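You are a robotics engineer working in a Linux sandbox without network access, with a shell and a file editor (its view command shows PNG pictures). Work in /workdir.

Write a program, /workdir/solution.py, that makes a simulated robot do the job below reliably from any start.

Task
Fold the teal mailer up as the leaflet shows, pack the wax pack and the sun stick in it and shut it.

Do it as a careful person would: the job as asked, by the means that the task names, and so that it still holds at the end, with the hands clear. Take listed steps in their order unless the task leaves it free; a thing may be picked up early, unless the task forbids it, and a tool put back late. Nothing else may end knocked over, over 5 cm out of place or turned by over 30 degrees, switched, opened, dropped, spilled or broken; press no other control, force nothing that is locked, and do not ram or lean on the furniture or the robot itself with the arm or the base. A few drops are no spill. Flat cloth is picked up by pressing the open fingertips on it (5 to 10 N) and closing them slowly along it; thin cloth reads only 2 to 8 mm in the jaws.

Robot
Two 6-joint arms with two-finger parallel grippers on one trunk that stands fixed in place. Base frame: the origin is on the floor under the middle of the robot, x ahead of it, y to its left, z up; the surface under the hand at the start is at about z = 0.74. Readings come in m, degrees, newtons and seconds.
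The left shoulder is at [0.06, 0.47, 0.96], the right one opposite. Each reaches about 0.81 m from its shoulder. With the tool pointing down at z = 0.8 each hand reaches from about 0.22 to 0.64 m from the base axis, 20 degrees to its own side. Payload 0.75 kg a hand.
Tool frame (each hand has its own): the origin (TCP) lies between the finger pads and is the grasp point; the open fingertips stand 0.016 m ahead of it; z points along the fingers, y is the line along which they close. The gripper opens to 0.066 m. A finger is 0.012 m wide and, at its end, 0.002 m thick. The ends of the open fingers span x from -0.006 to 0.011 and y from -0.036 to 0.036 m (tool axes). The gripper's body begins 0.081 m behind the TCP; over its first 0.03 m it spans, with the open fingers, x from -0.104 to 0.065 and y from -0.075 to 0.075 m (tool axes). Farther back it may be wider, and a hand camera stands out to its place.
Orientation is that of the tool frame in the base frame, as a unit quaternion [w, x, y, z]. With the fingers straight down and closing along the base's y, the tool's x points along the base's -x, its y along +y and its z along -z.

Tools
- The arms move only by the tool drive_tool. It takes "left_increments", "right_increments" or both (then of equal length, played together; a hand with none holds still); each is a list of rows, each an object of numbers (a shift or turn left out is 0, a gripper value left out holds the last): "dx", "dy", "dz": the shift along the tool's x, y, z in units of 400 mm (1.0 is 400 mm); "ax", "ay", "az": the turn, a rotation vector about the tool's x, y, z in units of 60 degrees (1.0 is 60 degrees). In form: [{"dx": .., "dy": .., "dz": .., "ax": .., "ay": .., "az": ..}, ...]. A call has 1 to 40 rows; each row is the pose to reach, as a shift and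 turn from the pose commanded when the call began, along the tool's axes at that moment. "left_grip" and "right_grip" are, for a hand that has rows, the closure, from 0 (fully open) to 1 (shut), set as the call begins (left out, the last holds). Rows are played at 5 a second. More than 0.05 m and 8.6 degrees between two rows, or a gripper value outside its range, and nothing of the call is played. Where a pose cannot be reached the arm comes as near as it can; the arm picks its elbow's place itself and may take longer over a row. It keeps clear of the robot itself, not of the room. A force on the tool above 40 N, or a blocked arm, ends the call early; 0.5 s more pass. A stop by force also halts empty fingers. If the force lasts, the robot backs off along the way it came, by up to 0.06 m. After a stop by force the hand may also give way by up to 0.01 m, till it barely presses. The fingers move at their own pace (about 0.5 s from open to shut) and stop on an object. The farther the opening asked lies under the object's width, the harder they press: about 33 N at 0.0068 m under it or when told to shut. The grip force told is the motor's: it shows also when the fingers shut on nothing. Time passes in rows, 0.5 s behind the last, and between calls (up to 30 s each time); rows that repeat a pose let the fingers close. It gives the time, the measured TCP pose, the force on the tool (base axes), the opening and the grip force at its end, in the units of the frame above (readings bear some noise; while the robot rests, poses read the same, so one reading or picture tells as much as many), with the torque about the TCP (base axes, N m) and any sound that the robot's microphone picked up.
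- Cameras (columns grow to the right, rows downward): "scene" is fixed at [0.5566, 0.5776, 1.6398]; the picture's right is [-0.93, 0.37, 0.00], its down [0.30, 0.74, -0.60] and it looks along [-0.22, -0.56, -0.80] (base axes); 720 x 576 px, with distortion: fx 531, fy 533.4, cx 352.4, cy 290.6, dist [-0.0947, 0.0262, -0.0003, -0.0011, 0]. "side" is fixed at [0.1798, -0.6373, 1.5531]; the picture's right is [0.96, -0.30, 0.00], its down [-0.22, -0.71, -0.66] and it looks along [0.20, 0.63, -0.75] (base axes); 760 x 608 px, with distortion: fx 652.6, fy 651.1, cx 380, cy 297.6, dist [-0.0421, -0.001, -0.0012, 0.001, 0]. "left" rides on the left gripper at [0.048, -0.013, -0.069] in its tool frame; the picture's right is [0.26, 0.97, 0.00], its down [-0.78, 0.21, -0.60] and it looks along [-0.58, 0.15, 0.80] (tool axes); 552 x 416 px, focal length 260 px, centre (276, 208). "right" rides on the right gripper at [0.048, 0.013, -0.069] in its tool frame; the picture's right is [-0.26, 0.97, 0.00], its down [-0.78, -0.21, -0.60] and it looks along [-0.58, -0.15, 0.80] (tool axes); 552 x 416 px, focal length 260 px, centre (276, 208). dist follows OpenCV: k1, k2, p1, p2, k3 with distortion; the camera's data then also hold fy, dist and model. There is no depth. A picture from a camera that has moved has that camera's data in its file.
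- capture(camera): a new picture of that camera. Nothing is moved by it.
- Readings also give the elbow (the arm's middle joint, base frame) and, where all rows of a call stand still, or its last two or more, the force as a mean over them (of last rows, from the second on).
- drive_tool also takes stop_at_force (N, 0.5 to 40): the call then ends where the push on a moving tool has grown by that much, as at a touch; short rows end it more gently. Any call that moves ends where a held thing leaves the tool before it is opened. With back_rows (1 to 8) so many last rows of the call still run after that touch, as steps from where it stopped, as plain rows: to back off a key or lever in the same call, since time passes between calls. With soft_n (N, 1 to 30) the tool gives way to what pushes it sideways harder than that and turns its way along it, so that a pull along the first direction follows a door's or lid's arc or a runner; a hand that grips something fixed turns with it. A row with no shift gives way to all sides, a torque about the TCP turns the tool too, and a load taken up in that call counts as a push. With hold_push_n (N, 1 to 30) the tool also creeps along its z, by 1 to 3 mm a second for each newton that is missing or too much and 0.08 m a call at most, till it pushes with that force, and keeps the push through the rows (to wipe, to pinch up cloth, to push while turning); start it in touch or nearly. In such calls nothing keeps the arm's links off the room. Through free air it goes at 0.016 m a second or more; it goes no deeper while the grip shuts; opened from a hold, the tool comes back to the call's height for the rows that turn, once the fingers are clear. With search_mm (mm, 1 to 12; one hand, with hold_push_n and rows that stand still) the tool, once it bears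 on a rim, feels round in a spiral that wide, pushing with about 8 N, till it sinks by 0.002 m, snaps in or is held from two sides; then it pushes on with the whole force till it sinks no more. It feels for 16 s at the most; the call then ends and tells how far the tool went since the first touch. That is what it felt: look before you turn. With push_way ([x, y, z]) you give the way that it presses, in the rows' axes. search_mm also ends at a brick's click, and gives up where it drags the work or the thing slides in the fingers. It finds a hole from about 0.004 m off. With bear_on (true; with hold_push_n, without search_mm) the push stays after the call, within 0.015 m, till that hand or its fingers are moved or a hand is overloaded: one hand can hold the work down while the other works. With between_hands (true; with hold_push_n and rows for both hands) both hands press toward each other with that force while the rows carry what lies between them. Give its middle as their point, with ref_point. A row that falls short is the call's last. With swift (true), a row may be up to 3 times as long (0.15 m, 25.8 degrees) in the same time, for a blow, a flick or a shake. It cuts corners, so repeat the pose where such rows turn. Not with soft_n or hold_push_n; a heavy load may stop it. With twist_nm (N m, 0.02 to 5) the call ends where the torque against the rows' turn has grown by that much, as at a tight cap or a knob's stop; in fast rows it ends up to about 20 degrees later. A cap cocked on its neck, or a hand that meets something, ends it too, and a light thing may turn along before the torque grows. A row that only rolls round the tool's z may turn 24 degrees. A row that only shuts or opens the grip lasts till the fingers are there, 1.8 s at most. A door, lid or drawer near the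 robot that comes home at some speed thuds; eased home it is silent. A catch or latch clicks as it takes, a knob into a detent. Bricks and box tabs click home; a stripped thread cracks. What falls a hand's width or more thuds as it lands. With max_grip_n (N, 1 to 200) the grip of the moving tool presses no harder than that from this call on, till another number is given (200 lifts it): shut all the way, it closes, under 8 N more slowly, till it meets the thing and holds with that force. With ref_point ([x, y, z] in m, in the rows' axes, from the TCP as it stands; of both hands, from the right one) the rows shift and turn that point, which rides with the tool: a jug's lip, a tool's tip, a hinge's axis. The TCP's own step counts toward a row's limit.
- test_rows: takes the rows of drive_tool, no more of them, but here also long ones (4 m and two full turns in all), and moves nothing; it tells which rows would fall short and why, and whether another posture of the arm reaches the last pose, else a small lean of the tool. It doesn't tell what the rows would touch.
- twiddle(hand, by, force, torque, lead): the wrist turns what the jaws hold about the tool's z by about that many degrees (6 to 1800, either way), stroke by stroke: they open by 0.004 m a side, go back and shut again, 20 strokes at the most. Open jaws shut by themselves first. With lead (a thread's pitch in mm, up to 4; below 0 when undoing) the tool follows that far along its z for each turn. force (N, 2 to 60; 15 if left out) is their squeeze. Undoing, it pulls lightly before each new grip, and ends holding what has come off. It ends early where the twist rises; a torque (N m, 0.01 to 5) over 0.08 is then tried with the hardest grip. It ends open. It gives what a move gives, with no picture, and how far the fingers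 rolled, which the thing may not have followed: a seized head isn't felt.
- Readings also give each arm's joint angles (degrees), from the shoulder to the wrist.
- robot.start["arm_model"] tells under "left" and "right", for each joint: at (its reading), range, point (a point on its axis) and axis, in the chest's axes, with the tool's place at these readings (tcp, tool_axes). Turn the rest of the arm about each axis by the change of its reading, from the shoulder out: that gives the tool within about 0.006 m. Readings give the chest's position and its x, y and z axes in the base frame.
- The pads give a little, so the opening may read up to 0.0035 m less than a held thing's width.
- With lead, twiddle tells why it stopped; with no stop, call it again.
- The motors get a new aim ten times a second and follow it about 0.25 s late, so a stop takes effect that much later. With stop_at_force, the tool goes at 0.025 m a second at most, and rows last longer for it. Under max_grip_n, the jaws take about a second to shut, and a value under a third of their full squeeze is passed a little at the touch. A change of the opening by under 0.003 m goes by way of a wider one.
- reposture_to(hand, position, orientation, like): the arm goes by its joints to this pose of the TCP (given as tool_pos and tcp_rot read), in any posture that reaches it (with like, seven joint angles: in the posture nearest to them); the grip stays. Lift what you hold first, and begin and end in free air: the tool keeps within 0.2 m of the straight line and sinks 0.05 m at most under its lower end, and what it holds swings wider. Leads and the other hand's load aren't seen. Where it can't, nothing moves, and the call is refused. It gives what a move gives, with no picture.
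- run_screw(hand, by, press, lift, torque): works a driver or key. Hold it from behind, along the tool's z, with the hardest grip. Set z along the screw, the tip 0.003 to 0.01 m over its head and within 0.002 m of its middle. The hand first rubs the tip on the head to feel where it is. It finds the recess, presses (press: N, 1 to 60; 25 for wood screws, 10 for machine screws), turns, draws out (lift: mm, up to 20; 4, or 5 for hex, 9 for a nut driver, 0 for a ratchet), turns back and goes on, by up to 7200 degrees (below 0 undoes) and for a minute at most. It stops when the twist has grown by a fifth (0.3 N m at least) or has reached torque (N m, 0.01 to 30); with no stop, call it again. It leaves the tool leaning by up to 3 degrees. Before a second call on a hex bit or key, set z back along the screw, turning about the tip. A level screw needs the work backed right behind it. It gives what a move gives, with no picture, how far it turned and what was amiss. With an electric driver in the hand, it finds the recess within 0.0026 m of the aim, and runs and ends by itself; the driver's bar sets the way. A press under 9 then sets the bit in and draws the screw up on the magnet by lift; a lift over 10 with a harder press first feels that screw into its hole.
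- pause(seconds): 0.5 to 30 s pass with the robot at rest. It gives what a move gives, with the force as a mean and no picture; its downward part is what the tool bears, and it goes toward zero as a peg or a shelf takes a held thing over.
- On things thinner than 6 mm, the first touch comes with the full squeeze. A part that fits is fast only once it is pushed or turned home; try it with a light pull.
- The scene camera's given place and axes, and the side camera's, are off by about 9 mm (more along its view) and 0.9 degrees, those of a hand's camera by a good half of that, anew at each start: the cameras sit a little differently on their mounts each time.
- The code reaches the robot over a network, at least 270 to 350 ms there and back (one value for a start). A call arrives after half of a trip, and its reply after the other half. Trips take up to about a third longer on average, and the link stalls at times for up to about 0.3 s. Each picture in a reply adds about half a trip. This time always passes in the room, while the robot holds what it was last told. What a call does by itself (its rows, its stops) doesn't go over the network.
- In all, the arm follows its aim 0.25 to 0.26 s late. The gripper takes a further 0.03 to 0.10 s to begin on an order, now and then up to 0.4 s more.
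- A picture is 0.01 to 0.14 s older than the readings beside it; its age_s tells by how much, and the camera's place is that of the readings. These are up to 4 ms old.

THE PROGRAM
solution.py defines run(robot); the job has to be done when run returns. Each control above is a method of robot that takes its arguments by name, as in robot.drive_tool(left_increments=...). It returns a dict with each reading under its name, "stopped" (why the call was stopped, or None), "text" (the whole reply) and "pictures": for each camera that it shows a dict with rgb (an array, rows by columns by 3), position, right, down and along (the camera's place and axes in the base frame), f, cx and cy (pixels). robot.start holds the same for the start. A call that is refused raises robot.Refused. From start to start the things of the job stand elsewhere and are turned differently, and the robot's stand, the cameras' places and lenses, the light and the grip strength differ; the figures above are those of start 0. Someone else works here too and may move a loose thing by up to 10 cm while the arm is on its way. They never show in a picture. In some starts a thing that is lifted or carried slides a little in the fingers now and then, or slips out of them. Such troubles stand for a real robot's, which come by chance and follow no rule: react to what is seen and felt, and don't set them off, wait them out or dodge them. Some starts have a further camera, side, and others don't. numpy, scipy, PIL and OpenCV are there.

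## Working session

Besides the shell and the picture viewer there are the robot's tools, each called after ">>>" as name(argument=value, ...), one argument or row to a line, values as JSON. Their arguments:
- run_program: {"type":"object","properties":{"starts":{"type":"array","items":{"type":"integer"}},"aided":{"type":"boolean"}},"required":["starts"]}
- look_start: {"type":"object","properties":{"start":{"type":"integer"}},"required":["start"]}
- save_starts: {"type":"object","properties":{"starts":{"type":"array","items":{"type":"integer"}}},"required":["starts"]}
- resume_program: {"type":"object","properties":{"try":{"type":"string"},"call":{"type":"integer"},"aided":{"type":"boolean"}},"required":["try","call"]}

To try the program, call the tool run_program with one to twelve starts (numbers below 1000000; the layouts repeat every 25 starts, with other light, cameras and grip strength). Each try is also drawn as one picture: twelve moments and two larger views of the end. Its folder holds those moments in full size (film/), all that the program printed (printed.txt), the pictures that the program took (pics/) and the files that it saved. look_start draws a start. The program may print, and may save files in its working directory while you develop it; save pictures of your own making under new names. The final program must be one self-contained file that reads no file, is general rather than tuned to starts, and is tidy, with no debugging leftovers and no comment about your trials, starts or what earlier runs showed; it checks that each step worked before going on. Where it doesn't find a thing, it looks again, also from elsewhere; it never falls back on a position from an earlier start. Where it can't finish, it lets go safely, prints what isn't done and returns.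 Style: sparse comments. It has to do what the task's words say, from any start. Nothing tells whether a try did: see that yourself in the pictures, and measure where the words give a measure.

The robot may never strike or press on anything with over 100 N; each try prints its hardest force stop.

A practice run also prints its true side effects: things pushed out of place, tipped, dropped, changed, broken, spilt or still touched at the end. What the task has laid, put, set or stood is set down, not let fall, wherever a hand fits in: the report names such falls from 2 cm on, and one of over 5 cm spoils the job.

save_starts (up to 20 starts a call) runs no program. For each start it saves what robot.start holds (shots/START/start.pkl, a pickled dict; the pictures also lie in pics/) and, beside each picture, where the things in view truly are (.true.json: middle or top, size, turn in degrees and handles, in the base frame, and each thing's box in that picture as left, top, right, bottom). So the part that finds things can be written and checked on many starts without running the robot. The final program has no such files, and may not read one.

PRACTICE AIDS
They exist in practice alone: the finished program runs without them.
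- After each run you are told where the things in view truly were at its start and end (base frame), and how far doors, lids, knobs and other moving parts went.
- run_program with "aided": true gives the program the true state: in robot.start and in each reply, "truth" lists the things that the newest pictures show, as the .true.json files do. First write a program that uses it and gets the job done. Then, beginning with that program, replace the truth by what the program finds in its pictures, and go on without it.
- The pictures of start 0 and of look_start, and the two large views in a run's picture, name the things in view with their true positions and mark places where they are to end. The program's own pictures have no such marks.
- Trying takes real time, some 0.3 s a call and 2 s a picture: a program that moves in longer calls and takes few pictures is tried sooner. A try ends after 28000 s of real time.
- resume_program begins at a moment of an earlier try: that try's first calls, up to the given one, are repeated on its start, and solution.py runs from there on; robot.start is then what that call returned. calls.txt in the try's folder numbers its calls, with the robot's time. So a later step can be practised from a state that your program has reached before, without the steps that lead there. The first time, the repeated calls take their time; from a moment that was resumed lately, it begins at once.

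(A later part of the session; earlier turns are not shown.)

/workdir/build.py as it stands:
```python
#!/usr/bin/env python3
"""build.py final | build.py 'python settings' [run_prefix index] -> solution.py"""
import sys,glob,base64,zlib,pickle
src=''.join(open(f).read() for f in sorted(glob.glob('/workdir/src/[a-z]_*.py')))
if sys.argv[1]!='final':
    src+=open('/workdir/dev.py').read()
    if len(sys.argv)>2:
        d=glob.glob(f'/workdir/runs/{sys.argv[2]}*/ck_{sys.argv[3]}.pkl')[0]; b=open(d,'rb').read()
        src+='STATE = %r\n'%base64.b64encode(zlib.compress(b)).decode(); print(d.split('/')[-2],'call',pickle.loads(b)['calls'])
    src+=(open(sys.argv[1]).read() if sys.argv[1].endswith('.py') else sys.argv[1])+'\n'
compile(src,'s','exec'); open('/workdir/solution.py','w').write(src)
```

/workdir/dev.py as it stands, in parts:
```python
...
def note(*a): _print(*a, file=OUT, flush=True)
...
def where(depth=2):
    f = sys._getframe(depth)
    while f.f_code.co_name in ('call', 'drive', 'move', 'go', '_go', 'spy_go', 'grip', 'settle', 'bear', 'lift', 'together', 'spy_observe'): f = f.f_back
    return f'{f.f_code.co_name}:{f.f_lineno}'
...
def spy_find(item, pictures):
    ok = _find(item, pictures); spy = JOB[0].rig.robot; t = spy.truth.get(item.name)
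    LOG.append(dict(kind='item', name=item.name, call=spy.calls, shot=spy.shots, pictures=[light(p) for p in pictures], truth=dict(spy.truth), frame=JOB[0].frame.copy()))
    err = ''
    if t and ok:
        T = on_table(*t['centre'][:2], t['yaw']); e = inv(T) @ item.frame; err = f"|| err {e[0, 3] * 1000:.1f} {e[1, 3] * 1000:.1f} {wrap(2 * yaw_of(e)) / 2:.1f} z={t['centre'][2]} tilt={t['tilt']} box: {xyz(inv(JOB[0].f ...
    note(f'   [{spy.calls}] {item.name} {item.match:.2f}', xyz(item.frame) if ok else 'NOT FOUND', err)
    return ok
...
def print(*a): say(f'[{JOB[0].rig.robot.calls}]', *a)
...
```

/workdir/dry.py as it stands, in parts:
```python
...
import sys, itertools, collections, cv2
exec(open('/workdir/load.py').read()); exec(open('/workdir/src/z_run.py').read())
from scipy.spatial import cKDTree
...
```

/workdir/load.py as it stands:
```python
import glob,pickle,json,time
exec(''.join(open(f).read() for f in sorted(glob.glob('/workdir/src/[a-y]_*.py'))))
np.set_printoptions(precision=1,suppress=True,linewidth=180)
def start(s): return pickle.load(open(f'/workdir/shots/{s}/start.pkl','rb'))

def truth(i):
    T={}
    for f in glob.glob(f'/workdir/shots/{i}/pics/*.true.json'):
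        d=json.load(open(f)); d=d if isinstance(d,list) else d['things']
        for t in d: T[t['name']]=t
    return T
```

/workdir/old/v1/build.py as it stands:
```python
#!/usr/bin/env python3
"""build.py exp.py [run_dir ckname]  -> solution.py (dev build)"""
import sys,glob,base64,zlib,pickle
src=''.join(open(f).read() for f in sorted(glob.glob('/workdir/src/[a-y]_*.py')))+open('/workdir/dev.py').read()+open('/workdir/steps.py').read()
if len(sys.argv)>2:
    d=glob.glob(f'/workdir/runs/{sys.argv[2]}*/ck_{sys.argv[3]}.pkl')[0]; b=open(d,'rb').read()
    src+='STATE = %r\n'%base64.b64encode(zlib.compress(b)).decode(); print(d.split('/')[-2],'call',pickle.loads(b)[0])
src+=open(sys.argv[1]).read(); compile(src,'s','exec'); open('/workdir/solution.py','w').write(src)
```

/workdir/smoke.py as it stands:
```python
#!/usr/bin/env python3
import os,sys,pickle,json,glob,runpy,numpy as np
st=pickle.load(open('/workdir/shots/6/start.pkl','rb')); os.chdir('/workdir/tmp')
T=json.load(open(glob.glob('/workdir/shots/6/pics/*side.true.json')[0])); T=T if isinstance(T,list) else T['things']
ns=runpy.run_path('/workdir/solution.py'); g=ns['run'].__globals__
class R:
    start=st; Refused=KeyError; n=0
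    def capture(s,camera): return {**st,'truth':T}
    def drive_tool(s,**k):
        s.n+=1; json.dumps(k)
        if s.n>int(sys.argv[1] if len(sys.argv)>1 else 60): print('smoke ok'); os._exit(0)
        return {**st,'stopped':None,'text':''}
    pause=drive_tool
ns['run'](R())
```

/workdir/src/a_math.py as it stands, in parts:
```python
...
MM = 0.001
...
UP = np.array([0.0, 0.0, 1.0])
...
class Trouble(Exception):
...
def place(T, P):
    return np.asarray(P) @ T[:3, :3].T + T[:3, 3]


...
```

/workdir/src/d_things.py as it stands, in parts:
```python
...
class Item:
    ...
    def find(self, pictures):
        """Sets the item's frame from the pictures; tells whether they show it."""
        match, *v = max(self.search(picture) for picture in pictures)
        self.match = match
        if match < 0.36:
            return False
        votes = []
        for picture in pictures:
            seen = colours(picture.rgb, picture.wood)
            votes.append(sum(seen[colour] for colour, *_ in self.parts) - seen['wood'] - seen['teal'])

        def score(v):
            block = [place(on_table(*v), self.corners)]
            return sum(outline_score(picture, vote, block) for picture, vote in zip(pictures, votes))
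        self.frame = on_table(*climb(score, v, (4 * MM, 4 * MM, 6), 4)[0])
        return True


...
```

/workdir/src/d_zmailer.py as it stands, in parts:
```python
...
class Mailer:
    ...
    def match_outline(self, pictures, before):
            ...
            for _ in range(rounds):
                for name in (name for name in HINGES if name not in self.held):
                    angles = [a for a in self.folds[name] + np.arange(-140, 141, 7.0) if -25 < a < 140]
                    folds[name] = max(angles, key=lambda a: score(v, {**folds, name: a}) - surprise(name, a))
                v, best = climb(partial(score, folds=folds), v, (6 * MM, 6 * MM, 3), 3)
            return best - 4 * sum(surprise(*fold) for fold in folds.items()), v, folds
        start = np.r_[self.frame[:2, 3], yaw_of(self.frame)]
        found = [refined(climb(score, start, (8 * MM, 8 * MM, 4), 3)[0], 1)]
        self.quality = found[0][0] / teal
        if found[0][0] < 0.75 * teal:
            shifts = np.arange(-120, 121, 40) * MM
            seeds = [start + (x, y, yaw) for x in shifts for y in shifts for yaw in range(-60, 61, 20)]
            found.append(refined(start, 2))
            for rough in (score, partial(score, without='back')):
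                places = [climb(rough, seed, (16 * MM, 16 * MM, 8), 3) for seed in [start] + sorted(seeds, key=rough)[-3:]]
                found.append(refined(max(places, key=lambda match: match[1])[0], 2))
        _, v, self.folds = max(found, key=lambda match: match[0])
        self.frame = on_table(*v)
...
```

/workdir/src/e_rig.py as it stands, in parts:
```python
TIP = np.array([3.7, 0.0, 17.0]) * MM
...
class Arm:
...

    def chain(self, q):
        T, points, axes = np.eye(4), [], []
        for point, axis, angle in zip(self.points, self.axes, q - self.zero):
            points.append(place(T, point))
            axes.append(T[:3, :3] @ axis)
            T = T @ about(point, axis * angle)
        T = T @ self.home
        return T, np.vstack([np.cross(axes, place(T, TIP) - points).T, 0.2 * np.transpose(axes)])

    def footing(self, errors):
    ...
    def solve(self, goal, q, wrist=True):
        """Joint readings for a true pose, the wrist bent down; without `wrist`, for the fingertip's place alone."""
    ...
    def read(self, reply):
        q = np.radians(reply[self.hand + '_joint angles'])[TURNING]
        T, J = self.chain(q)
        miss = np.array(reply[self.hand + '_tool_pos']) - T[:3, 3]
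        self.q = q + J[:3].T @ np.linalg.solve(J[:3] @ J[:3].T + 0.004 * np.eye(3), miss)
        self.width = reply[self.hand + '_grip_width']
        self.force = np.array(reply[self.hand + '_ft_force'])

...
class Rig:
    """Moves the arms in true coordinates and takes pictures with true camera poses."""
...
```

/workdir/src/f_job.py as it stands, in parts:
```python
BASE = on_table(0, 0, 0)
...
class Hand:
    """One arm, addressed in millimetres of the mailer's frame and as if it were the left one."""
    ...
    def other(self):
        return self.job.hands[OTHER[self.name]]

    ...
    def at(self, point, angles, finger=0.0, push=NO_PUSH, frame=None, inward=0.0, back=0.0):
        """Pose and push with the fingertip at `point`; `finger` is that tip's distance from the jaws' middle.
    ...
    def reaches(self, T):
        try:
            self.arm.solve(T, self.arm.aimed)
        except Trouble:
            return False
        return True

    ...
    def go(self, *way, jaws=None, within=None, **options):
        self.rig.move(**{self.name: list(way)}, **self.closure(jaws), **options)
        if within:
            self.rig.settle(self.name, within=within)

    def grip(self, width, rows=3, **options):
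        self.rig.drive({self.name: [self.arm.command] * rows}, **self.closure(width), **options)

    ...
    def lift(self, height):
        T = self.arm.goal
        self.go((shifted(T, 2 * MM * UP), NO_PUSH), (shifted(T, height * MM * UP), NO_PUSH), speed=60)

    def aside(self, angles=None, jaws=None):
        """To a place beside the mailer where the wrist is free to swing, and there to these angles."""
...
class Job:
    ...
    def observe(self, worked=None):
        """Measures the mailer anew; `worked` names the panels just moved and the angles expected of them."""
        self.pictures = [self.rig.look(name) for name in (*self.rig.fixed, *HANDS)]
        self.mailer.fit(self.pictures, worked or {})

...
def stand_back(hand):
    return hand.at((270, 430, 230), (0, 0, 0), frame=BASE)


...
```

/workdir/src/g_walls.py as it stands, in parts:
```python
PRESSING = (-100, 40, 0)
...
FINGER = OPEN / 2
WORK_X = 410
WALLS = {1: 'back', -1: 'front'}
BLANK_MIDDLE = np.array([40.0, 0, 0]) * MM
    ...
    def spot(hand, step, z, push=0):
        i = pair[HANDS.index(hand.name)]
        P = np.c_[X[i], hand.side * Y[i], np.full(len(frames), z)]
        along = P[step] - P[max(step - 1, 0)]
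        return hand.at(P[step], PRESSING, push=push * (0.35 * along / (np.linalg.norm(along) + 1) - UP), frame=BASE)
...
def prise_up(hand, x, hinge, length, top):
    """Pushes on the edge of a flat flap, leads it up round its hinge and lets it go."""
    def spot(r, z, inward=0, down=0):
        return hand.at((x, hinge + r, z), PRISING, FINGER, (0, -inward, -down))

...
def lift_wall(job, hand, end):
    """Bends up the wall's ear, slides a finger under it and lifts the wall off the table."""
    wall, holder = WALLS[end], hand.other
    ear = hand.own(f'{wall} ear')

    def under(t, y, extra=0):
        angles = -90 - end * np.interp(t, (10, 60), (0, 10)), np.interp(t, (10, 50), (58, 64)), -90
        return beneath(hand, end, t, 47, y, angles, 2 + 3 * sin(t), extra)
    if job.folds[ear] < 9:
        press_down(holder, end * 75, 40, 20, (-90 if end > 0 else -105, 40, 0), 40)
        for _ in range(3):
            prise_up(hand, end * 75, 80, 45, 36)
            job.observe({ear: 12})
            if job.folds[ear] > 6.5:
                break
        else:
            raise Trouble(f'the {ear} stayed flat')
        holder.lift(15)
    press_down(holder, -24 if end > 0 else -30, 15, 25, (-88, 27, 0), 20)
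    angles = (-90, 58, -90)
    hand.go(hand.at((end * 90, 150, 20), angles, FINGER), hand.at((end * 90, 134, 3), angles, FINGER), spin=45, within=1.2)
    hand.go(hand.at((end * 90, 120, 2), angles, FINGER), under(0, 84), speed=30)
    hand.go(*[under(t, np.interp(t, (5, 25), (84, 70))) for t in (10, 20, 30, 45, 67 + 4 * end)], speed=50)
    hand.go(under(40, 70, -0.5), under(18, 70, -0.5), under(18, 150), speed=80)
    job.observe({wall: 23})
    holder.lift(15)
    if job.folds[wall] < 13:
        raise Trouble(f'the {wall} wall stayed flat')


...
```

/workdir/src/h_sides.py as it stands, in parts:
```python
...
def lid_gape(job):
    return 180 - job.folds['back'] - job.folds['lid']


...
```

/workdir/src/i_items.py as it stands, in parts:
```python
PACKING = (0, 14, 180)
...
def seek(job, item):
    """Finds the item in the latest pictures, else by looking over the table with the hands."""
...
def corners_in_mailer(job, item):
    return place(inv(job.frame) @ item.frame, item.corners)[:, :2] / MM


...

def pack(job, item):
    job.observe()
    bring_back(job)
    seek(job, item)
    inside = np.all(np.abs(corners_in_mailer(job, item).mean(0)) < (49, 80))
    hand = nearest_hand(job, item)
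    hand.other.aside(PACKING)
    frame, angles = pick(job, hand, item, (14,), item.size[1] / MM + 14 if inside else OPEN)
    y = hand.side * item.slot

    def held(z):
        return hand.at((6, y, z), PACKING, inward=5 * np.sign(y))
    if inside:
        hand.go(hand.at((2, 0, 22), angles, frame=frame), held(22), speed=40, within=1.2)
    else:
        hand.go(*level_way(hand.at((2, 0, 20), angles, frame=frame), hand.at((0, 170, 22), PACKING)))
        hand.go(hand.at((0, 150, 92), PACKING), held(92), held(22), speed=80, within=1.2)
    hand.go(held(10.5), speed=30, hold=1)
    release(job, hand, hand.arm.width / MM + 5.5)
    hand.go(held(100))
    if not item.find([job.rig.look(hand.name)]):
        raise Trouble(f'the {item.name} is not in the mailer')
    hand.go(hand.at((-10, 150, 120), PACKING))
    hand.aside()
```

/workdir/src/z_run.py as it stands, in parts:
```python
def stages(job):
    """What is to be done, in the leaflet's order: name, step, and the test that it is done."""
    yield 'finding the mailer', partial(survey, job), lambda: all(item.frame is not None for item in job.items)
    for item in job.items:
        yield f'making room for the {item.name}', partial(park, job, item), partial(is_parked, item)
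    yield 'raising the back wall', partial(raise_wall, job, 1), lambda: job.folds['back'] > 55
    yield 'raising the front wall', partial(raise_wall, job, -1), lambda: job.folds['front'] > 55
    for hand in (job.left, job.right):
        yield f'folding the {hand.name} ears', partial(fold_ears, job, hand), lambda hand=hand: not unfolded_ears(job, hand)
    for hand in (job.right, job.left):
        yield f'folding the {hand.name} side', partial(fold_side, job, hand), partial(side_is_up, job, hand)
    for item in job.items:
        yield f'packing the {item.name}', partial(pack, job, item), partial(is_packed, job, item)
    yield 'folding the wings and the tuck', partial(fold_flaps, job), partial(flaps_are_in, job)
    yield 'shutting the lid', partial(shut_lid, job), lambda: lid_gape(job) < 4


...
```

```bash
cd /workdir && for s in 108 117 224; do echo $s; sed -n '/== 9/,/== 11/p' runs/071_start$s/full.txt | cut -c1-170 | head -40; done; ls runs/071_start108; cat src/a_math.py | head -50
```

```text
108
== 9 packing the sun stick (call 495, 1126 s)
[498] pack:1605 lt=95 li=84 lbe=89 | 402 -9 0  || err 1.9 0.5 0.3 lt-7 li+8
   [498] sun stick 0.58 438 -444 117 || err -8.2 4.3 -12.8 z=0.749 tilt=0 box: 30 -427 130
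   [505] sun stick 0.86 438 -436 131 || err -1.7 -0.5 0.8 z=0.749 tilt=0 box: 30 -427 130
   [507] sun stick 0.81 437 -436 131 || err -1.4 -0.1 0.8 z=0.749 tilt=0 box: 30 -427 130
   width 33.0
[514] packing the sun stick: TEST drop at y=105
[522] attempt:1019  | 402 -9 0  || err 2.0 0.9 0.5 lt-7 li+8
   [522] sun stick 0.89 406 -115 -172 || err -2.0 0.2 3.5 z=0.749 tilt=0 box: -1 -107 -175
   [522] wax pack 0.73 439 447 -130 || err -1.2 -1.7 -0.0 z=0.75 tilt=0 box: 39 453 -130
[525] pack:1605  | 402 -9 0  || err 2.0 1.1 0.5 lt-7 li+8
   [525] sun stick 0.90 406 -115 -172 || err -2.0 0.2 3.5 z=0.749 tilt=0 box: -1 -107 -176
   [530] sun stick 0.68 406 -115 -174 || err -1.5 0.6 0.5 z=0.749 tilt=0 box: -1 -107 -176
   [532] sun stick 0.55 407 -115 -174 || err -2.5 0.2 0.5 z=0.749 tilt=0 box: -1 -107 -176
[538] packing the sun stick: the sun stick is not between the fingers
[546] attempt:1019 rt=91 ri=88 | 402 -17 3  || err 0.4 0.1 0.3 lt-7 li+8
   [546] sun stick 0.84 406 -120 -176 || err 0.1 1.0 1.0 z=0.749 tilt=0 box: -2 -102 180
   [546] wax pack 0.73 439 446 -130 || err -0.4 -1.0 -0.0 z=0.75 tilt=0 box: 63 459 -133
[549] pack:1605  | 402 -17 3  || err 0.6 0.3 0.2 lt-7 li+8
   [549] sun stick 0.83 406 -120 -176 || err 0.1 1.0 1.0 z=0.749 tilt=0 box: -2 -102 180
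   [553] sun stick 0.66 407 -120 -176 || err -0.9 1.1 1.0 z=0.749 tilt=0 box: -2 -102 180
   [555] sun stick 0.48 407 -120 -176 || err -0.9 1.1 1.0 z=0.749 tilt=0 box: -2 -102 180
[562] packing the sun stick: the sun stick is not between the fingers
[570] attempt:1019  | 401 -21 4  || err 1.4 -0.3 -0.3 lt-7 li+8
   [570] sun stick 0.82 406 -124 -174 || err 1.0 -0.1 1.5 z=0.749 tilt=0 box: -2 -103 -180
   [570] wax pack 0.73 439 447 -130 || err -1.1 -1.0 -0.0 z=0.75 tilt=0 box: 67 463 -134
[573] pack:1605  | 401 -21 4  || err 1.4 -0.2 -0.3 lt-7 li+8
   [573] sun stick 0.76 407 -125 -176 || err 0.1 1.5 -0.0 z=0.749 tilt=0 box: -2 -103 -180
   [577] sun stick 0.65 407 -124 -175 || err 0.5 0.5 0.7 z=0.749 tilt=0 box: -2 -103 -180
   [579] sun stick 0.45 409 -124 -175 || err -1.5 0.6 0.7 z=0.749 tilt=0 box: -2 -103 -180
[585] packing the sun stick: the sun stick is not between the fingers
[593] attempt:1019  | 401 -25 5  || err 2.0 -0.4 -0.6 lt-7 li+8
   [593] sun stick 0.88 410 -128 -173 || err -1.4 1.6 3.0 z=0.749 tilt=0 box: -3 -102 180
   [593] wax pack 0.74 439 447 -130 || err -1.1 -1.0 -0.0 z=0.75 tilt=0 box: 72 466 -134
[596] pack:1605  | 401 -25 5  || err 2.0 -0.2 -0.5 lt-7 li+8
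   [596] sun stick 0.88 410 -128 -172 || err -1.9 1.6 4.5 z=0.749 tilt=0 box: -3 -102 180
   [600] sun stick 0.56 409 -128 -175 || err -0.9 1.1 0.7 z=0.749 tilt=0 box: -3 -102 180
   [602] sun stick 0.46 410 -128 -175 || err -1.9 1.1 0.7 z=0.749 tilt=0 box: -3 -102 180
[610] packing the sun stick: the sun stick is not between the fingers
[618] attempt:1019  | 402 -32 5  || err 1.3 -0.2 -0.5 lt-7 li+8
117
== 9 packing the sun stick (call 489, 1128 s)
[492] pack:1605 lt=91 li=88 lbe=89 | 393 -10 2  || err 0.0 2.4 -0.3 ri+5
   [492] sun stick 0.79 438 -440 -47 || err -0.5 -2.2 3.0 z=0.749 tilt=0 box: 34 -433 -52
   [499] sun stick 0.86 437 -438 -50 || err -2.7 -1.7 -0.0 z=0.749 tilt=0 box: 34 -433 -52
   [501] sun stick 0.78 437 -438 -50 || err -3.0 -2.0 -0.0 z=0.749 tilt=0 box: 34 -433 -52
   width 33.0
[510] packing the sun stick: TEST drop at y=105
[518] attempt:1019  | 393 -10 2  || err 0.4 4.1 -0.1 ri+5
   [518] sun stick 0.79 397 -114 3 || err -0.1 -1.0 0.0 z=0.749 tilt=0 box: 0 -107 1
   [518] wax pack 0.49 439 432 -132 || err 1.1 -3.6 -1.5 z=0.75 tilt=0 box: 57 437 48
[521] pack:1605  | 393 -10 2  || err 0.5 2.9 -0.0 ri+5
   [521] sun stick 0.84 396 -114 7 || err -1.1 -0.9 3.8 z=0.749 tilt=0 box: -0 -106 1
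   [525] sun stick 0.68 397 -113 2 || err 0.0 0.0 -1.2 z=0.749 tilt=0 box: -0 -106 1
   [527] sun stick 0.60 398 -113 2 || err 0.5 -0.5 -1.2 z=0.749 tilt=0 box: -0 -106 1
[532] packing the sun stick: the sun stick is not between the fingers
[540] attempt:1019  | 393 -15 2  || err 0.5 2.3 -0.2 
   [540] sun stick 0.74 396 -116 1 || err -1.0 0.5 -1.2 z=0.749 tilt=0 box: 0 -104 0
   [540] wax pack 0.48 412 445 -48 || err -5.9 25.7 82.0 z=0.75 tilt=0 box: 56 444 48
[543] pack:1605  | 393 -15 2  || err 0.5 2.5 -0.2 
   [543] sun stick 0.75 396 -116 1 || err -1.0 0.5 -1.2 z=0.749 tilt=0 box: 0 -105 0
   [547] sun stick 0.73 397 -117 2 || err 0.0 0.0 0.5 z=0.749 tilt=0 box: 0 -105 0
   [549] sun stick 0.59 397 -116 2 || err 0.0 0.5 -0.2 z=0.749 tilt=0 box: 0 -105 0
[557] packing the sun stick: the sun stick is not between the fingers
[565] attempt:1019  | 393 -21 2  || err 0.0 2.2 -0.2 
   [565] sun stick 0.67 394 -124 0 || err -3.0 -0.9 -2.0 z=0.749 tilt=0 box: 1 -104 0
   [565] wax pack 0.45 429 444 92 || err 4.6 11.7 42.2 z=0.75 tilt=0 box: 56 450 48
[568] pack:1605  | 393 -21 2  || err 0.0 2.3 -0.2 
   [568] sun stick 0.72 394 -124 0 || err -3.0 -0.9 -2.0 z=0.749 tilt=0 box: 1 -104 0
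   [572] sun stick 0.67 396 -123 1 || err -1.0 0.0 -1.0 z=0.749 tilt=0 box: 1 -104 0
   [574] sun stick 0.53 397 -123 2 || err 0.0 0.0 -0.2 z=0.749 tilt=0 box: 1 -104 0
[582] packing the sun stick: the sun stick is not between the fingers
[590] attempt:1019  | 394 -28 2  || err 0.5 2.3 -0.5 
   [590] sun stick 0.79 396 -130 -3 || err -2.0 0.1 -5.0 z=0.749 tilt=0 box: 1 -104 1
   [590] wax pack 0.42 435 436 -120 || err 2.3 1.9 9.5 z=0.75 tilt=0 box: 52 458 49
[593] pack:1605  | 394 -28 2  || err 0.7 2.6 -0.5 
   [593] sun stick 0.79 397 -128 0 || err -0.9 2.0 -2.0 z=0.749 tilt=0 box: 1 -105 1
   [597] sun stick 0.69 398 -130 1 || err 0.0 0.0 -1.0 z=0.749 tilt=0 box: 1 -105 1
   [599] sun stick 0.53 398 -130 1 || err -0.0 -0.5 -1.5 z=0.749 tilt=0 box: 1 -105 1
[607] packing the sun stick: the sun stick is not between the fingers
[615] attempt:1019 rt=89 ri=90 | 394 -35 1  || err -0.2 1.9 -0.1 
224
== 9 packing the sun stick (call 519, 1205 s)
[522] pack:1605 lt=90 li=89 lbe=89 | 389 -3 4  || err -4.4 0.4 -0.2 rt-7 ri+7
   [522] sun stick 0.42 444 -430 96 || err 5.5 -2.0 -34.0 z=0.749 tilt=0 box: 33 -436 126
   [529] sun stick 0.86 438 -438 130 || err 3.6 7.4 0.0 z=0.749 tilt=0 box: 33 -436 126
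   [531] sun stick 0.89 439 -438 130 || err 2.6 7.0 0.0 z=0.749 tilt=0 box: 33 -436 126
   [533] sun stick 0.80 438 -437 130 || err 4.7 7.2 0.0 z=0.749 tilt=0 box: 33 -436 126
   width 33.0
[541] packing the sun stick: TEST drop at y=105
[549] attempt:1019  | 389 -3 4  || err -4.2 0.5 0.0 rt-7 ri+7
   [549] sun stick 0.89 393 -110 -169 || err 5.1 0.9 4.5 z=0.749 tilt=0 box: 6 -107 -177
   [549] wax pack 0.26 NOT FOUND 
[552] pack:1605  | 389 -3 4  || err -4.1 0.7 0.0 rt-7 ri+7
   [552] sun stick 0.91 394 -110 -169 || err 4.1 0.5 4.5 z=0.749 tilt=0 box: 6 -107 -177
   [556] sun stick 0.67 394 -110 -173 || err 4.1 0.5 -0.0 z=0.749 tilt=0 box: 6 -107 -177
   [558] sun stick 0.68 358 -142 -174 || err 1.4 -4.7 -1.8 z=0.749 tilt=0 box: -35 -142 -176
   [560] sun stick 0.82 333 -166 -172 || err 6.9 -1.0 -0.2 z=0.749 tilt=0 box: -56 -160 -176
   [562] sun stick 0.85 334 -167 -172 || err 6.1 0.2 -0.2 z=0.749 tilt=0 box: -56 -160 -176
   [564] sun stick 0.80 333 -167 -172 || err 7.1 0.0 0.5 z=0.749 tilt=0 box: -56 -160 -176
   [578] sun stick 0.78 392 -30 -176 || err 5.5 0.0 -1.0 z=0.752 tilt=0 box: 10 -28 -179
== 10 packing the wax pack (call 580, 1326 s)
[583] pack:1605  | 389 -17 4  || err -4.2 0.7 -0.3 rt-7 ri+7
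   [583] wax pack 0.27 NOT FOUND 
[590] seek:1509  | 389 -17 4  || err -4.6 0.3 -0.3 rt-7 ri+7
   [590] wax pack 0.83 439 434 -130 || err 0.6 -0.8 -0.0 z=0.75 tilt=0 box: 84 447 -134
   [596] wax pack 0.77 438 433 -130 || err 2.1 -0.9 -0.0 z=0.75 tilt=0 box: 84 447 -134
   [598] wax pack 0.72 438 434 -130 || err 1.6 -1.9 -0.0 z=0.75 tilt=0 box: 84 447 -134
   width 47.3
[607] packing the wax pack: TEST drop at y=55
[615] attempt:1019  | 389 -17 4  || err -4.3 -0.0 -0.3 rt-7 ri+7
   [615] sun stick 0.57 390 -20 -167 || err 5.6 -13.7 7.0 z=0.752 tilt=0 box: 11 -16 -178
   [615] wax pack 0.69 383 -12 12 || err 3.0 9.7 6.0 z=0.764 tilt=149 box: 1 15 -178
== 11 folding the wings and the tuck (call 615, 1406 s)
calls.txt
ck_0.pkl
ck_1.pkl
ck_2.pkl
ck_3.pkl
ck_4.pkl
ck_5.pkl
ck_6.pkl
ck_7.pkl
ck_8.pkl
ck_9.pkl
film
film.png
full.txt
obs.pkl
pics
printed.txt
solution.py
"""Folds the teal mailer, packs the wax pack and the sun stick in it and shuts it."""
from functools import partial

import cv2
import numpy as np
from scipy.optimize import least_squares
from scipy.spatial.transform import Rotation

MM = 0.001
TABLE = 0.74
HANDS = ('left', 'right')
SIDES = {'left': 1, 'right': -1}
OTHER = {'left': 'right', 'right': 'left'}
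UP = np.array([0.0, 0.0, 1.0])
NO_PUSH = np.zeros(3)
inv = np.linalg.inv


class Trouble(Exception):
    pass


def unit(v):
    v = np.asarray(v, float)
    return v / np.linalg.norm(v)


def sin(a):
    return np.sin(np.radians(a))


def cos(a):
    return np.cos(np.radians(a))


def wrap(a):
    return (a + 180) % 360 - 180


def turn(v):
    return cv2.Rodrigues(np.array(v, float))[0]


def turn_of(R):
    return Rotation.from_matrix(R).as_rotvec()


def pose(p, R):
    T = np.eye(4)
    T[:3, :3], T[:3, 3] = R, p
```

```bash
cd /workdir && python3 - <<'E'
def sub(f,a,b):
    s=open(f).read(); assert s.count(a)==1,(f,a,s.count(a)); open(f,'w').write(s.replace(a,b))
sub('src/e_rig.py','''    def chain(self, q):
        T, points, axes = np.eye(4), [], []
''','''    def posture(self, q):
        """The tool's pose and, for each joint, a point on its axis and the axis."""
        T, points, axes = np.eye(4), [], []
''')
sub('src/e_rig.py','''        T = T @ self.home
        return T, np.vstack([np.cross(axes, place(T, TIP) - points).T, 0.2 * np.transpose(axes)])
''','''        return T @ self.home, np.array(points), np.array(axes)

    def chain(self, q):
        T, points, axes = self.posture(q)
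        return T, np.vstack([np.cross(axes, place(T, TIP) - points).T, 0.2 * axes.T])

    def hides(self, q, eye, P):
        """How many of the points the arm hides from a camera at `eye`."""
        T, points, _ = self.posture(q)
        links = np.linspace(points, np.vstack([points[1:], T[:3, 3]]), 8).reshape(-1, 1, 3)
        rays = (P - eye) / np.linalg.norm(P - eye, axis=1, keepdims=True)
        return np.sum(np.linalg.norm(np.cross(links - eye, rays), axis=2).min(0) < 60 * MM)
''')
sub('src/f_job.py','''    return hand.at((270, 430, 230), (0, 0, 0), frame=BASE)
''','''    """The pose at which the arm hides the least of the table's middle from the fixed cameras."""
    middle = place(BASE, np.mgrid[280:620:20, -200:201:20, 0:1].reshape(3, -1).T * MM)
    eyes = [np.array(hand.rig.robot.start['pictures'][name]['position']) for name in hand.rig.fixed]
    spots = [hand.at((x, y, z), (0, 0, 0), frame=BASE) for z in (230, 330) for x in (270, 340, 410) for y in (430, 345, 260, 500)]

    def hidden(spot):
        q = hand.arm.solve(spot[0], hand.arm.aimed)
        return sum(hand.arm.hides(q, eye, middle) for eye in eyes)
    return min((spot for spot in spots if hand.reaches(spot[0])), key=hidden, default=spots[0])
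''')
sub('src/g_walls.py','''        for _ in range(3):
            prise_up(hand, end * 75, 80, 45, 36)
''','''        for top in PRISED:
            prise_up(hand, end * 75, 80, 45, top)
''')
sub('src/g_walls.py','''WORK_X = 410
''','''PRISED = (42, 52, 60)
WORK_X = 410
''')
sub('src/h_sides.py','''    for _ in range(3):
        prise_up(hand, x, 150, 63.7, 36)
''','''    for top in PRISED:
        prise_up(hand, x, 150, 63.7, top)
''')
sub('src/z_run.py','lid_gape(job) < 4','lid_gape(job) < 7')
sub('src/i_items.py','''def pack(job, item):
''','''def draw_clear(job, hand, item):
    """Drags an item with the fingertips from the mailer's wall, where no finger fits in."""
    corners = corners_in_mailer(job, item) * [1, hand.side]
    (x, y), top, way = corners.mean(0), item.size[2] / MM + 5, 135 - corners[:, 1].min()
    hand.aside(PRESSING, jaws=0)
    hand.go(hand.at((x, y + 40, top + 60), PRESSING), hand.at((x, y + 4, top + 8), PRESSING), speed=80, within=2)
    hand.go(hand.at((x, y + 4, top), PRESSING, push=-8 * UP), speed=30, hold=1)
    hand.go(hand.at((x, y + way, top), PRESSING, push=(0, 3, -8)), speed=40, hold=1)
    hand.lift(60)
    hand.aside()
    job.observe()
    seek(job, item)


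def pack(job, item):
''')
sub('src/i_items.py','''    hand.other.aside(PACKING)
    frame''','''    hand.other.aside(PACKING)
    if not inside and np.abs(corners_in_mailer(job, item)[:, 1]).min() < 112:
        draw_clear(job, hand, item)
    frame''')
sub('src/d_zmailer.py','''        self.quality = found[0][0] / teal
''','')
sub('src/d_things.py','''        self.match = match
''','')
sub('dev.py','{item.match:.2f}','')
sub('vis.py','quality','frame.sum()') if 'quality' in open('vis.py').read() else None
E
cat > x4.py <<'E'
WATCH=['draw_clear']; CAMS=['scene']; STOP=11
_pack=pack; DROPPED=set(); VAR={}
def pack(job,item):
    VAR['item']=item.name; _pack(job,item)
_sg=Hand.go
def spy_go(hand,*way,_sg=_sg,**k):
    if where().startswith('pack') and len(way)==3 and VAR['item'] not in DROPPED:
        DROPPED.add(VAR['item']); y=(105,118)[len(DROPPED)-1]
        _sg(hand,way[0],hand.at((3,y,92),PACKING),speed=80); note('   width',round(hand.arm.width*1000,1)); hand.grip(60,rows=2)
        raise Trouble(f'TEST drop at y={y}')
    return _sg(hand,*way,**k)
Hand.go=spy_go
E
./build.py x4.py 071_start108 9; grep -n "def " src/f_job.py | head -5; sed -n 1,12p tmp/sb.py >/dev/null; python3 - <<'E'
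exec(open('/workdir/load.py').read())
class R: pass
for s in [0,1,2,6,12,17,206,219,21]:
    r=R(); r.start=start(s); job=Job(r); t=time.time()
    print(s,[place(stand_back(h)[0],TIP)*1000 for h in job.hands.values()],round(time.time()-t,2))
E
```

```text
071_start108 call 495
5:def pointing(heading, tilt, roll=0.0):
11:def leaning(forward, inward):
21:    def __init__(self, job, name):
26:    def other(self):
29:    def own(self, panel):
0 [array([270., 430., 970.]), array([ 270., -500.,  970.])] 0.22
1 [array([ 410.,  260., 1070.]), array([ 270., -430.,  970.])] 0.21
2 [array([270., 430., 970.]), array([ 410., -260., 1070.])] 0.21
6 [array([270., 500., 970.]), array([ 270., -430.,  970.])] 0.2
12 [array([ 410.,  260., 1070.]), array([ 270., -430.,  970.])] 0.22
17 [array([340., 500., 970.]), array([ 270., -260., 1070.])] 0.17
206 [array([ 270.,  260., 1070.]), array([ 270., -430.,  970.])] 0.18
219 [array([ 270.,  260., 1070.]), array([ 410., -260., 1070.])] 0.18
21 [array([410., 500., 970.]), array([ 270., -430.,  970.])] 0.21Traceback (most recent call last):
  File "<stdin>", line 77, in <module>
  File "<stdin>", line 2, in sub
AssertionError: ('vis.py', 'quality', 3)
```

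```bash
cd /workdir && sed -i 's/\.quality/.frame.sum()/g' vis.py && grep -n "quality\|frame.sum" vis.py | cut -c1-150; grep -n "match" dev.py
```

```text
37:            m.fit(P,r['worked'] or {}); n+=1; SL.append(m.frame.sum())
42:            if bad or np.hypot(*e[:2,3])>2.2*MM or abs(yaw_of(e))>1.2 or E: print(r['call'],f'{m.frame.sum():.2f}',r['tag'].split(':')[0],f'{e[0,3]
43:        print(run,n,'fits',round((time.time()-t0)/n,1),'s each; quality',np.sort(np.round(SL,2)).tolist())
```

>>> resume_program(
  try="071_start108",
  call=495,
  aided=true,
)

```text
start 108: the program ran to its end; ended at 1341 s after 123 calls; force stops 1, the hardest at 40 N; side effects: none; picture: runs/073_start108/film.png
truly, at the start (base frame, m): teal mailer middle [0.435, -0.075, 0.741], turned 27.0 degrees; wax pack middle [0.614, 0.245, 0.75], turned -149.0 degrees; teal mailer inside top [0.433, -0.072, 0.743], turned 27.0 degrees; sun stick middle [0.434, -0.28, 0.749], turned 159.0 degrees; teal mailer left wall top middle [0.301, -0.143, 0.741], turned to -0.0 degrees (shut 90.0, open 0.0); teal mailer left outer wall middle [0.332, -0.127, 0.741], turned to -0.0 degrees (shut 90.0, open 0.0); teal mailer left inner wall middle [0.271, -0.159, 0.741], turned to -0.0 degrees (shut 90.0, open 0.0); teal mailer left front ear middle [0.38, -0.192, 0.741], turned to -0.0 degrees (shut 90.0, open 0.0); teal mailer left back ear middle [0.309, -0.051, 0.741], turned to 0.0 degrees (shut 90.0, open 0.0); teal mailer front wall middle [0.471, -0.147, 0.741], turned to 0.0 degrees (shut 90.0, open 0.0); teal mailer back wall middle [0.398, -0.003, 0.741], turned to -0.0 degrees (shut 90.0, open 0.0); teal mailer left lid wing middle [0.278, 0.023, 0.741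], turned to 0.0 degrees (shut 90.0, open 0.0); teal mailer lid middle [0.362, 0.067, 0.741], turned to -0.0 degrees (shut 90.0, open 0.0); teal mailer right front ear middle [0.561, -0.1, 0.741], turned to -0.0 degrees (shut 90.0, open 0.0); teal mailer right outer wall middle [0.537, -0.023, 0.741], turned to -0.0 degrees (shut 90.0, open 0.0); teal mailer right back ear middle [0.489, 0.041, 0.741], turned to 0.0 degrees (shut 90.0, open 0.0)
truly, at the end (base frame, m): teal mailer middle [0.404, -0.004, 0.741], turned -90.0 degrees; wax pack middle [0.408, 0.022, 0.753], turned 178.0 degrees; teal mailer inside top [0.408, -0.004, 0.743], turned -90.0 degrees; sun stick middle [0.407, -0.036, 0.752], turned -179.0 degrees; teal mailer left lid wing middle [0.457, 0.091, 0.851], turned to -0.4 degrees (shut 90.0, open 0.0); teal mailer right lid wing middle [0.457, -0.099, 0.851], turned to -0.9 degrees (shut 90.0, open 0.0); teal mailer left wall top middle [0.403, 0.076, 0.804], turned to 94.7 degrees (shut 90.0, open 0.0); teal mailer right wall top middle [0.404, -0.084, 0.805], turned to 86.9 degrees (shut 90.0, open 0.0); teal mailer left outer wall middle [0.403, 0.08, 0.773], turned to 89.6 degrees (shut 90.0, open 0.0); teal mailer left front ear middle [0.375, 0.076, 0.772], turned to 89.4 degrees (shut 90.0, open 0.0); teal mailer right outer wall middle [0.404, -0.088, 0.773], turned to 89.5 degrees (shut 90.0, open 0.0); teal mailer right front ear middle [0.376, -0.084, 0.772], turned to 89.4 degrees (shut 90.0, open 0.0); teal mailer left inner wall middle [0.404, 0.072, 0.773], turned to 84.7 degrees (shut 90.0, open 0.0); teal mailer right inner wall middle [0.404, -0.08, 0.774], turned to 92.5 degrees (shut 90.0, open 0.0); teal mailer left back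 ear middle [0.433, 0.076, 0.773], turned to 89.4 degrees (shut 90.0, open 0.0); teal mailer right back ear middle [0.433, -0.084, 0.773], turned to 89.4 degrees (shut 90.0, open 0.0)
truly, parts that move: teal mailer left wall top turns from 90 (shut) to 0 (open) degrees: -0 at the start, -0 to 98.1 on the way, 94.7 at the end; teal mailer left outer wall turns from 90 (shut) to 0 (open) degrees: -0 at the start, -2.2 to 90.6 on the way, 89.6 at the end; teal mailer left inner wall turns from 90 (shut) to 0 (open) degrees: -0 at the start, -0 to 108.9 on the way, 84.7 at the end; teal mailer left front ear turns from 90 (shut) to 0 (open) degrees: -0 at the start, -8.7 to 162.7 on the way, 89.4 at the end; teal mailer left back ear turns from 90 (shut) to 0 (open) degrees: 0 at the start, -39.2 to 172 on the way, 89.4 at the end; teal mailer front wall turns from 90 (shut) to 0 (open) degrees: 0 at the start, -0.1 to 140.3 on the way, 88.8 at the end; teal mailer back wall turns from 90 (shut) to 0 (open) degrees: -0 at the start, -0.1 to 86.6 on the way, 86.5 at the end; teal mailer left lid wing turns from 90 (shut) to 0 (open) degrees: 0 at the start, -1.5 to 1.5 on the way, -0.4 at the end
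[514] packing the sun stick: TEST drop at y=105
[566] packing the wax pack: TEST drop at y=118
calls 618 clock 1340.5 F=90 B=86 Lid=4 Tk=-0 lo=90 lt=95 li=84 lfe=89 lbe=89 lw=2 ro=90 rt=87 ri=92 rfe=89 rbe=89 rw=-0
```

```bash
cd /workdir && cut -c1-200 runs/073_start108/full.txt; grep -n -i "stop" runs/073_start108/calls.txt | head
```

```text
== 9 packing the sun stick (call 495, 0 s)
[498] pack:1633 F=90 B=86 Lid=4 lo=90 lt=95 li=84 lfe=89 lbe=89 ro=90 rt=87 ri=92 rfe=89 rbe=89 | 402 -9 0  || err 1.9 0.5 0.3 lt-7 li+8
   [498] sun stick  438 -444 117 || err -8.2 4.3 -12.8 z=0.749 tilt=0 box: 30 -427 130
   [505] sun stick  437 -436 130 || err -1.4 -0.1 0.0 z=0.749 tilt=0 box: 30 -427 130
   [507] sun stick  437 -436 130 || err -1.4 -0.1 0.0 z=0.749 tilt=0 box: 30 -427 130
   width 33.1
[514] packing the sun stick: TEST drop at y=105
[522] attempt:1028  | 402 -9 0  || err 1.8 1.1 0.4 lt-7 li+8
   [522] sun stick  405 -140 178 || err -1.0 -0.0 -1.5 z=0.749 tilt=0 box: -1 -132 180
   [522] wax pack  439 446 -128 || err -0.4 -1.0 1.5 z=0.75 tilt=0 box: 38 453 -130
[525] pack:1633  | 402 -9 0  || err 1.9 1.3 0.4 lt-7 li+8
   [525] sun stick  405 -140 178 || err -1.0 -0.0 -1.5 z=0.749 tilt=0 box: -1 -132 180
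   [529] sun stick  404 -140 -179 || err -0.0 0.5 1.0 z=0.749 tilt=0 box: -1 -132 180
   [531] sun stick  404 -140 -179 || err -0.0 0.5 0.7 z=0.749 tilt=0 box: -1 -132 180
   [546] sun stick  407 -36 -179 || err 0.5 1.0 0.5 z=0.752 tilt=0 box: 3 -27 -179
== 10 packing the wax pack (call 548, 1232 s)
[551] pack:1633  | 403 -4 0  || err 2.0 1.1 0.1 lt-7 li+8
   [551] wax pack  439 447 -130 || err -0.8 -1.3 -0.0 z=0.75 tilt=0 box: 34 448 -130
   [556] wax pack  438 447 -130 || err -0.5 -1.7 -0.0 z=0.75 tilt=0 box: 34 448 -130
   [558] wax pack  439 446 -129 || err -0.4 -1.0 0.7 z=0.75 tilt=0 box: 34 448 -130
   width 47.2
[566] packing the wax pack: TEST drop at y=118
[574] attempt:1028  | 403 -4 0  || err 2.8 -0.8 -0.1 lt-7 li+8
   [574] sun stick  NOT FOUND 
   [574] wax pack  405 115 178 || err -1.0 -0.0 0.5 z=0.75 tilt=0 box: -2 120 178
[577] pack:1633  | 403 -4 0  || err 2.9 -0.9 -0.1 lt-7 li+8
   [577] wax pack  406 115 178 || err -1.5 0.4 0.5 z=0.75 tilt=0 box: -2 120 178
     [584] draw_clear:1623 l tip [  0.  123.8  33. ] miss [ 0.7  0.5 -0. ] f [ 8. -6. -6.] w 0.1  | 403 -4 0/0
     [586] draw_clear:1624 l tip [ -2.2 125.5  22.5] miss [-1.6  2.1 -2.5] f [-4.  3. 13.] w 0.1  | 403 -4 0/0
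     [588] draw_clear:1625 l tip [ -1.7 160.   22.7] miss [-1.1  0.1 -2.3] f [ 6. -6.  1.] w 0.1  | 403 -4 0/0
     [590] draw_clear:1626 l tip [ -2.  156.9  84.7] miss [-1.3 -2.9 -0.3] f [-1.  1. -5.] w 0.1  | 403 -4 0/0
[595] draw_clear:1628  | 403 -4 0  || err 2.3 0.6 0.0 lt-7 li+8
   [595] wax pack  407 150 178 || err -2.0 -0.6 0.5 z=0.75 tilt=0 box: -0 152 178
   [599] wax pack  406 151 -2 || err -0.9 -1.5 -0.2 z=0.75 tilt=0 box: -0 152 178
   [601] wax pack  406 151 -2 || err -0.9 -1.5 0.5 z=0.75 tilt=0 box: -0 152 178
   [616] wax pack  409 22 -2 || err -0.5 0.5 0.5 z=0.753 tilt=0 box: 3 25 178
== 11 folding the wings and the tuck (call 618, 1340 s)
calls 618 clock 1340.5 F=90 B=86 Lid=4 Tk=-0 lo=90 lt=95 li=84 lfe=89 lbe=89 lw=2 ro=90 rt=87 ri=92 rfe=89 rbe=89 rw=-0
```

```bash
cd /workdir && cat > x5.py <<'E'
WATCH=['prise_up']; CAMS=[]
_init=Rig.__init__
def init(rig,robot):
    _init(rig,robot); rig.fixed.pop('side',None)
Rig.__init__=init
E
./build.py x5.py && python3 -u smoke.py 6
```

```text
smoke ok
```

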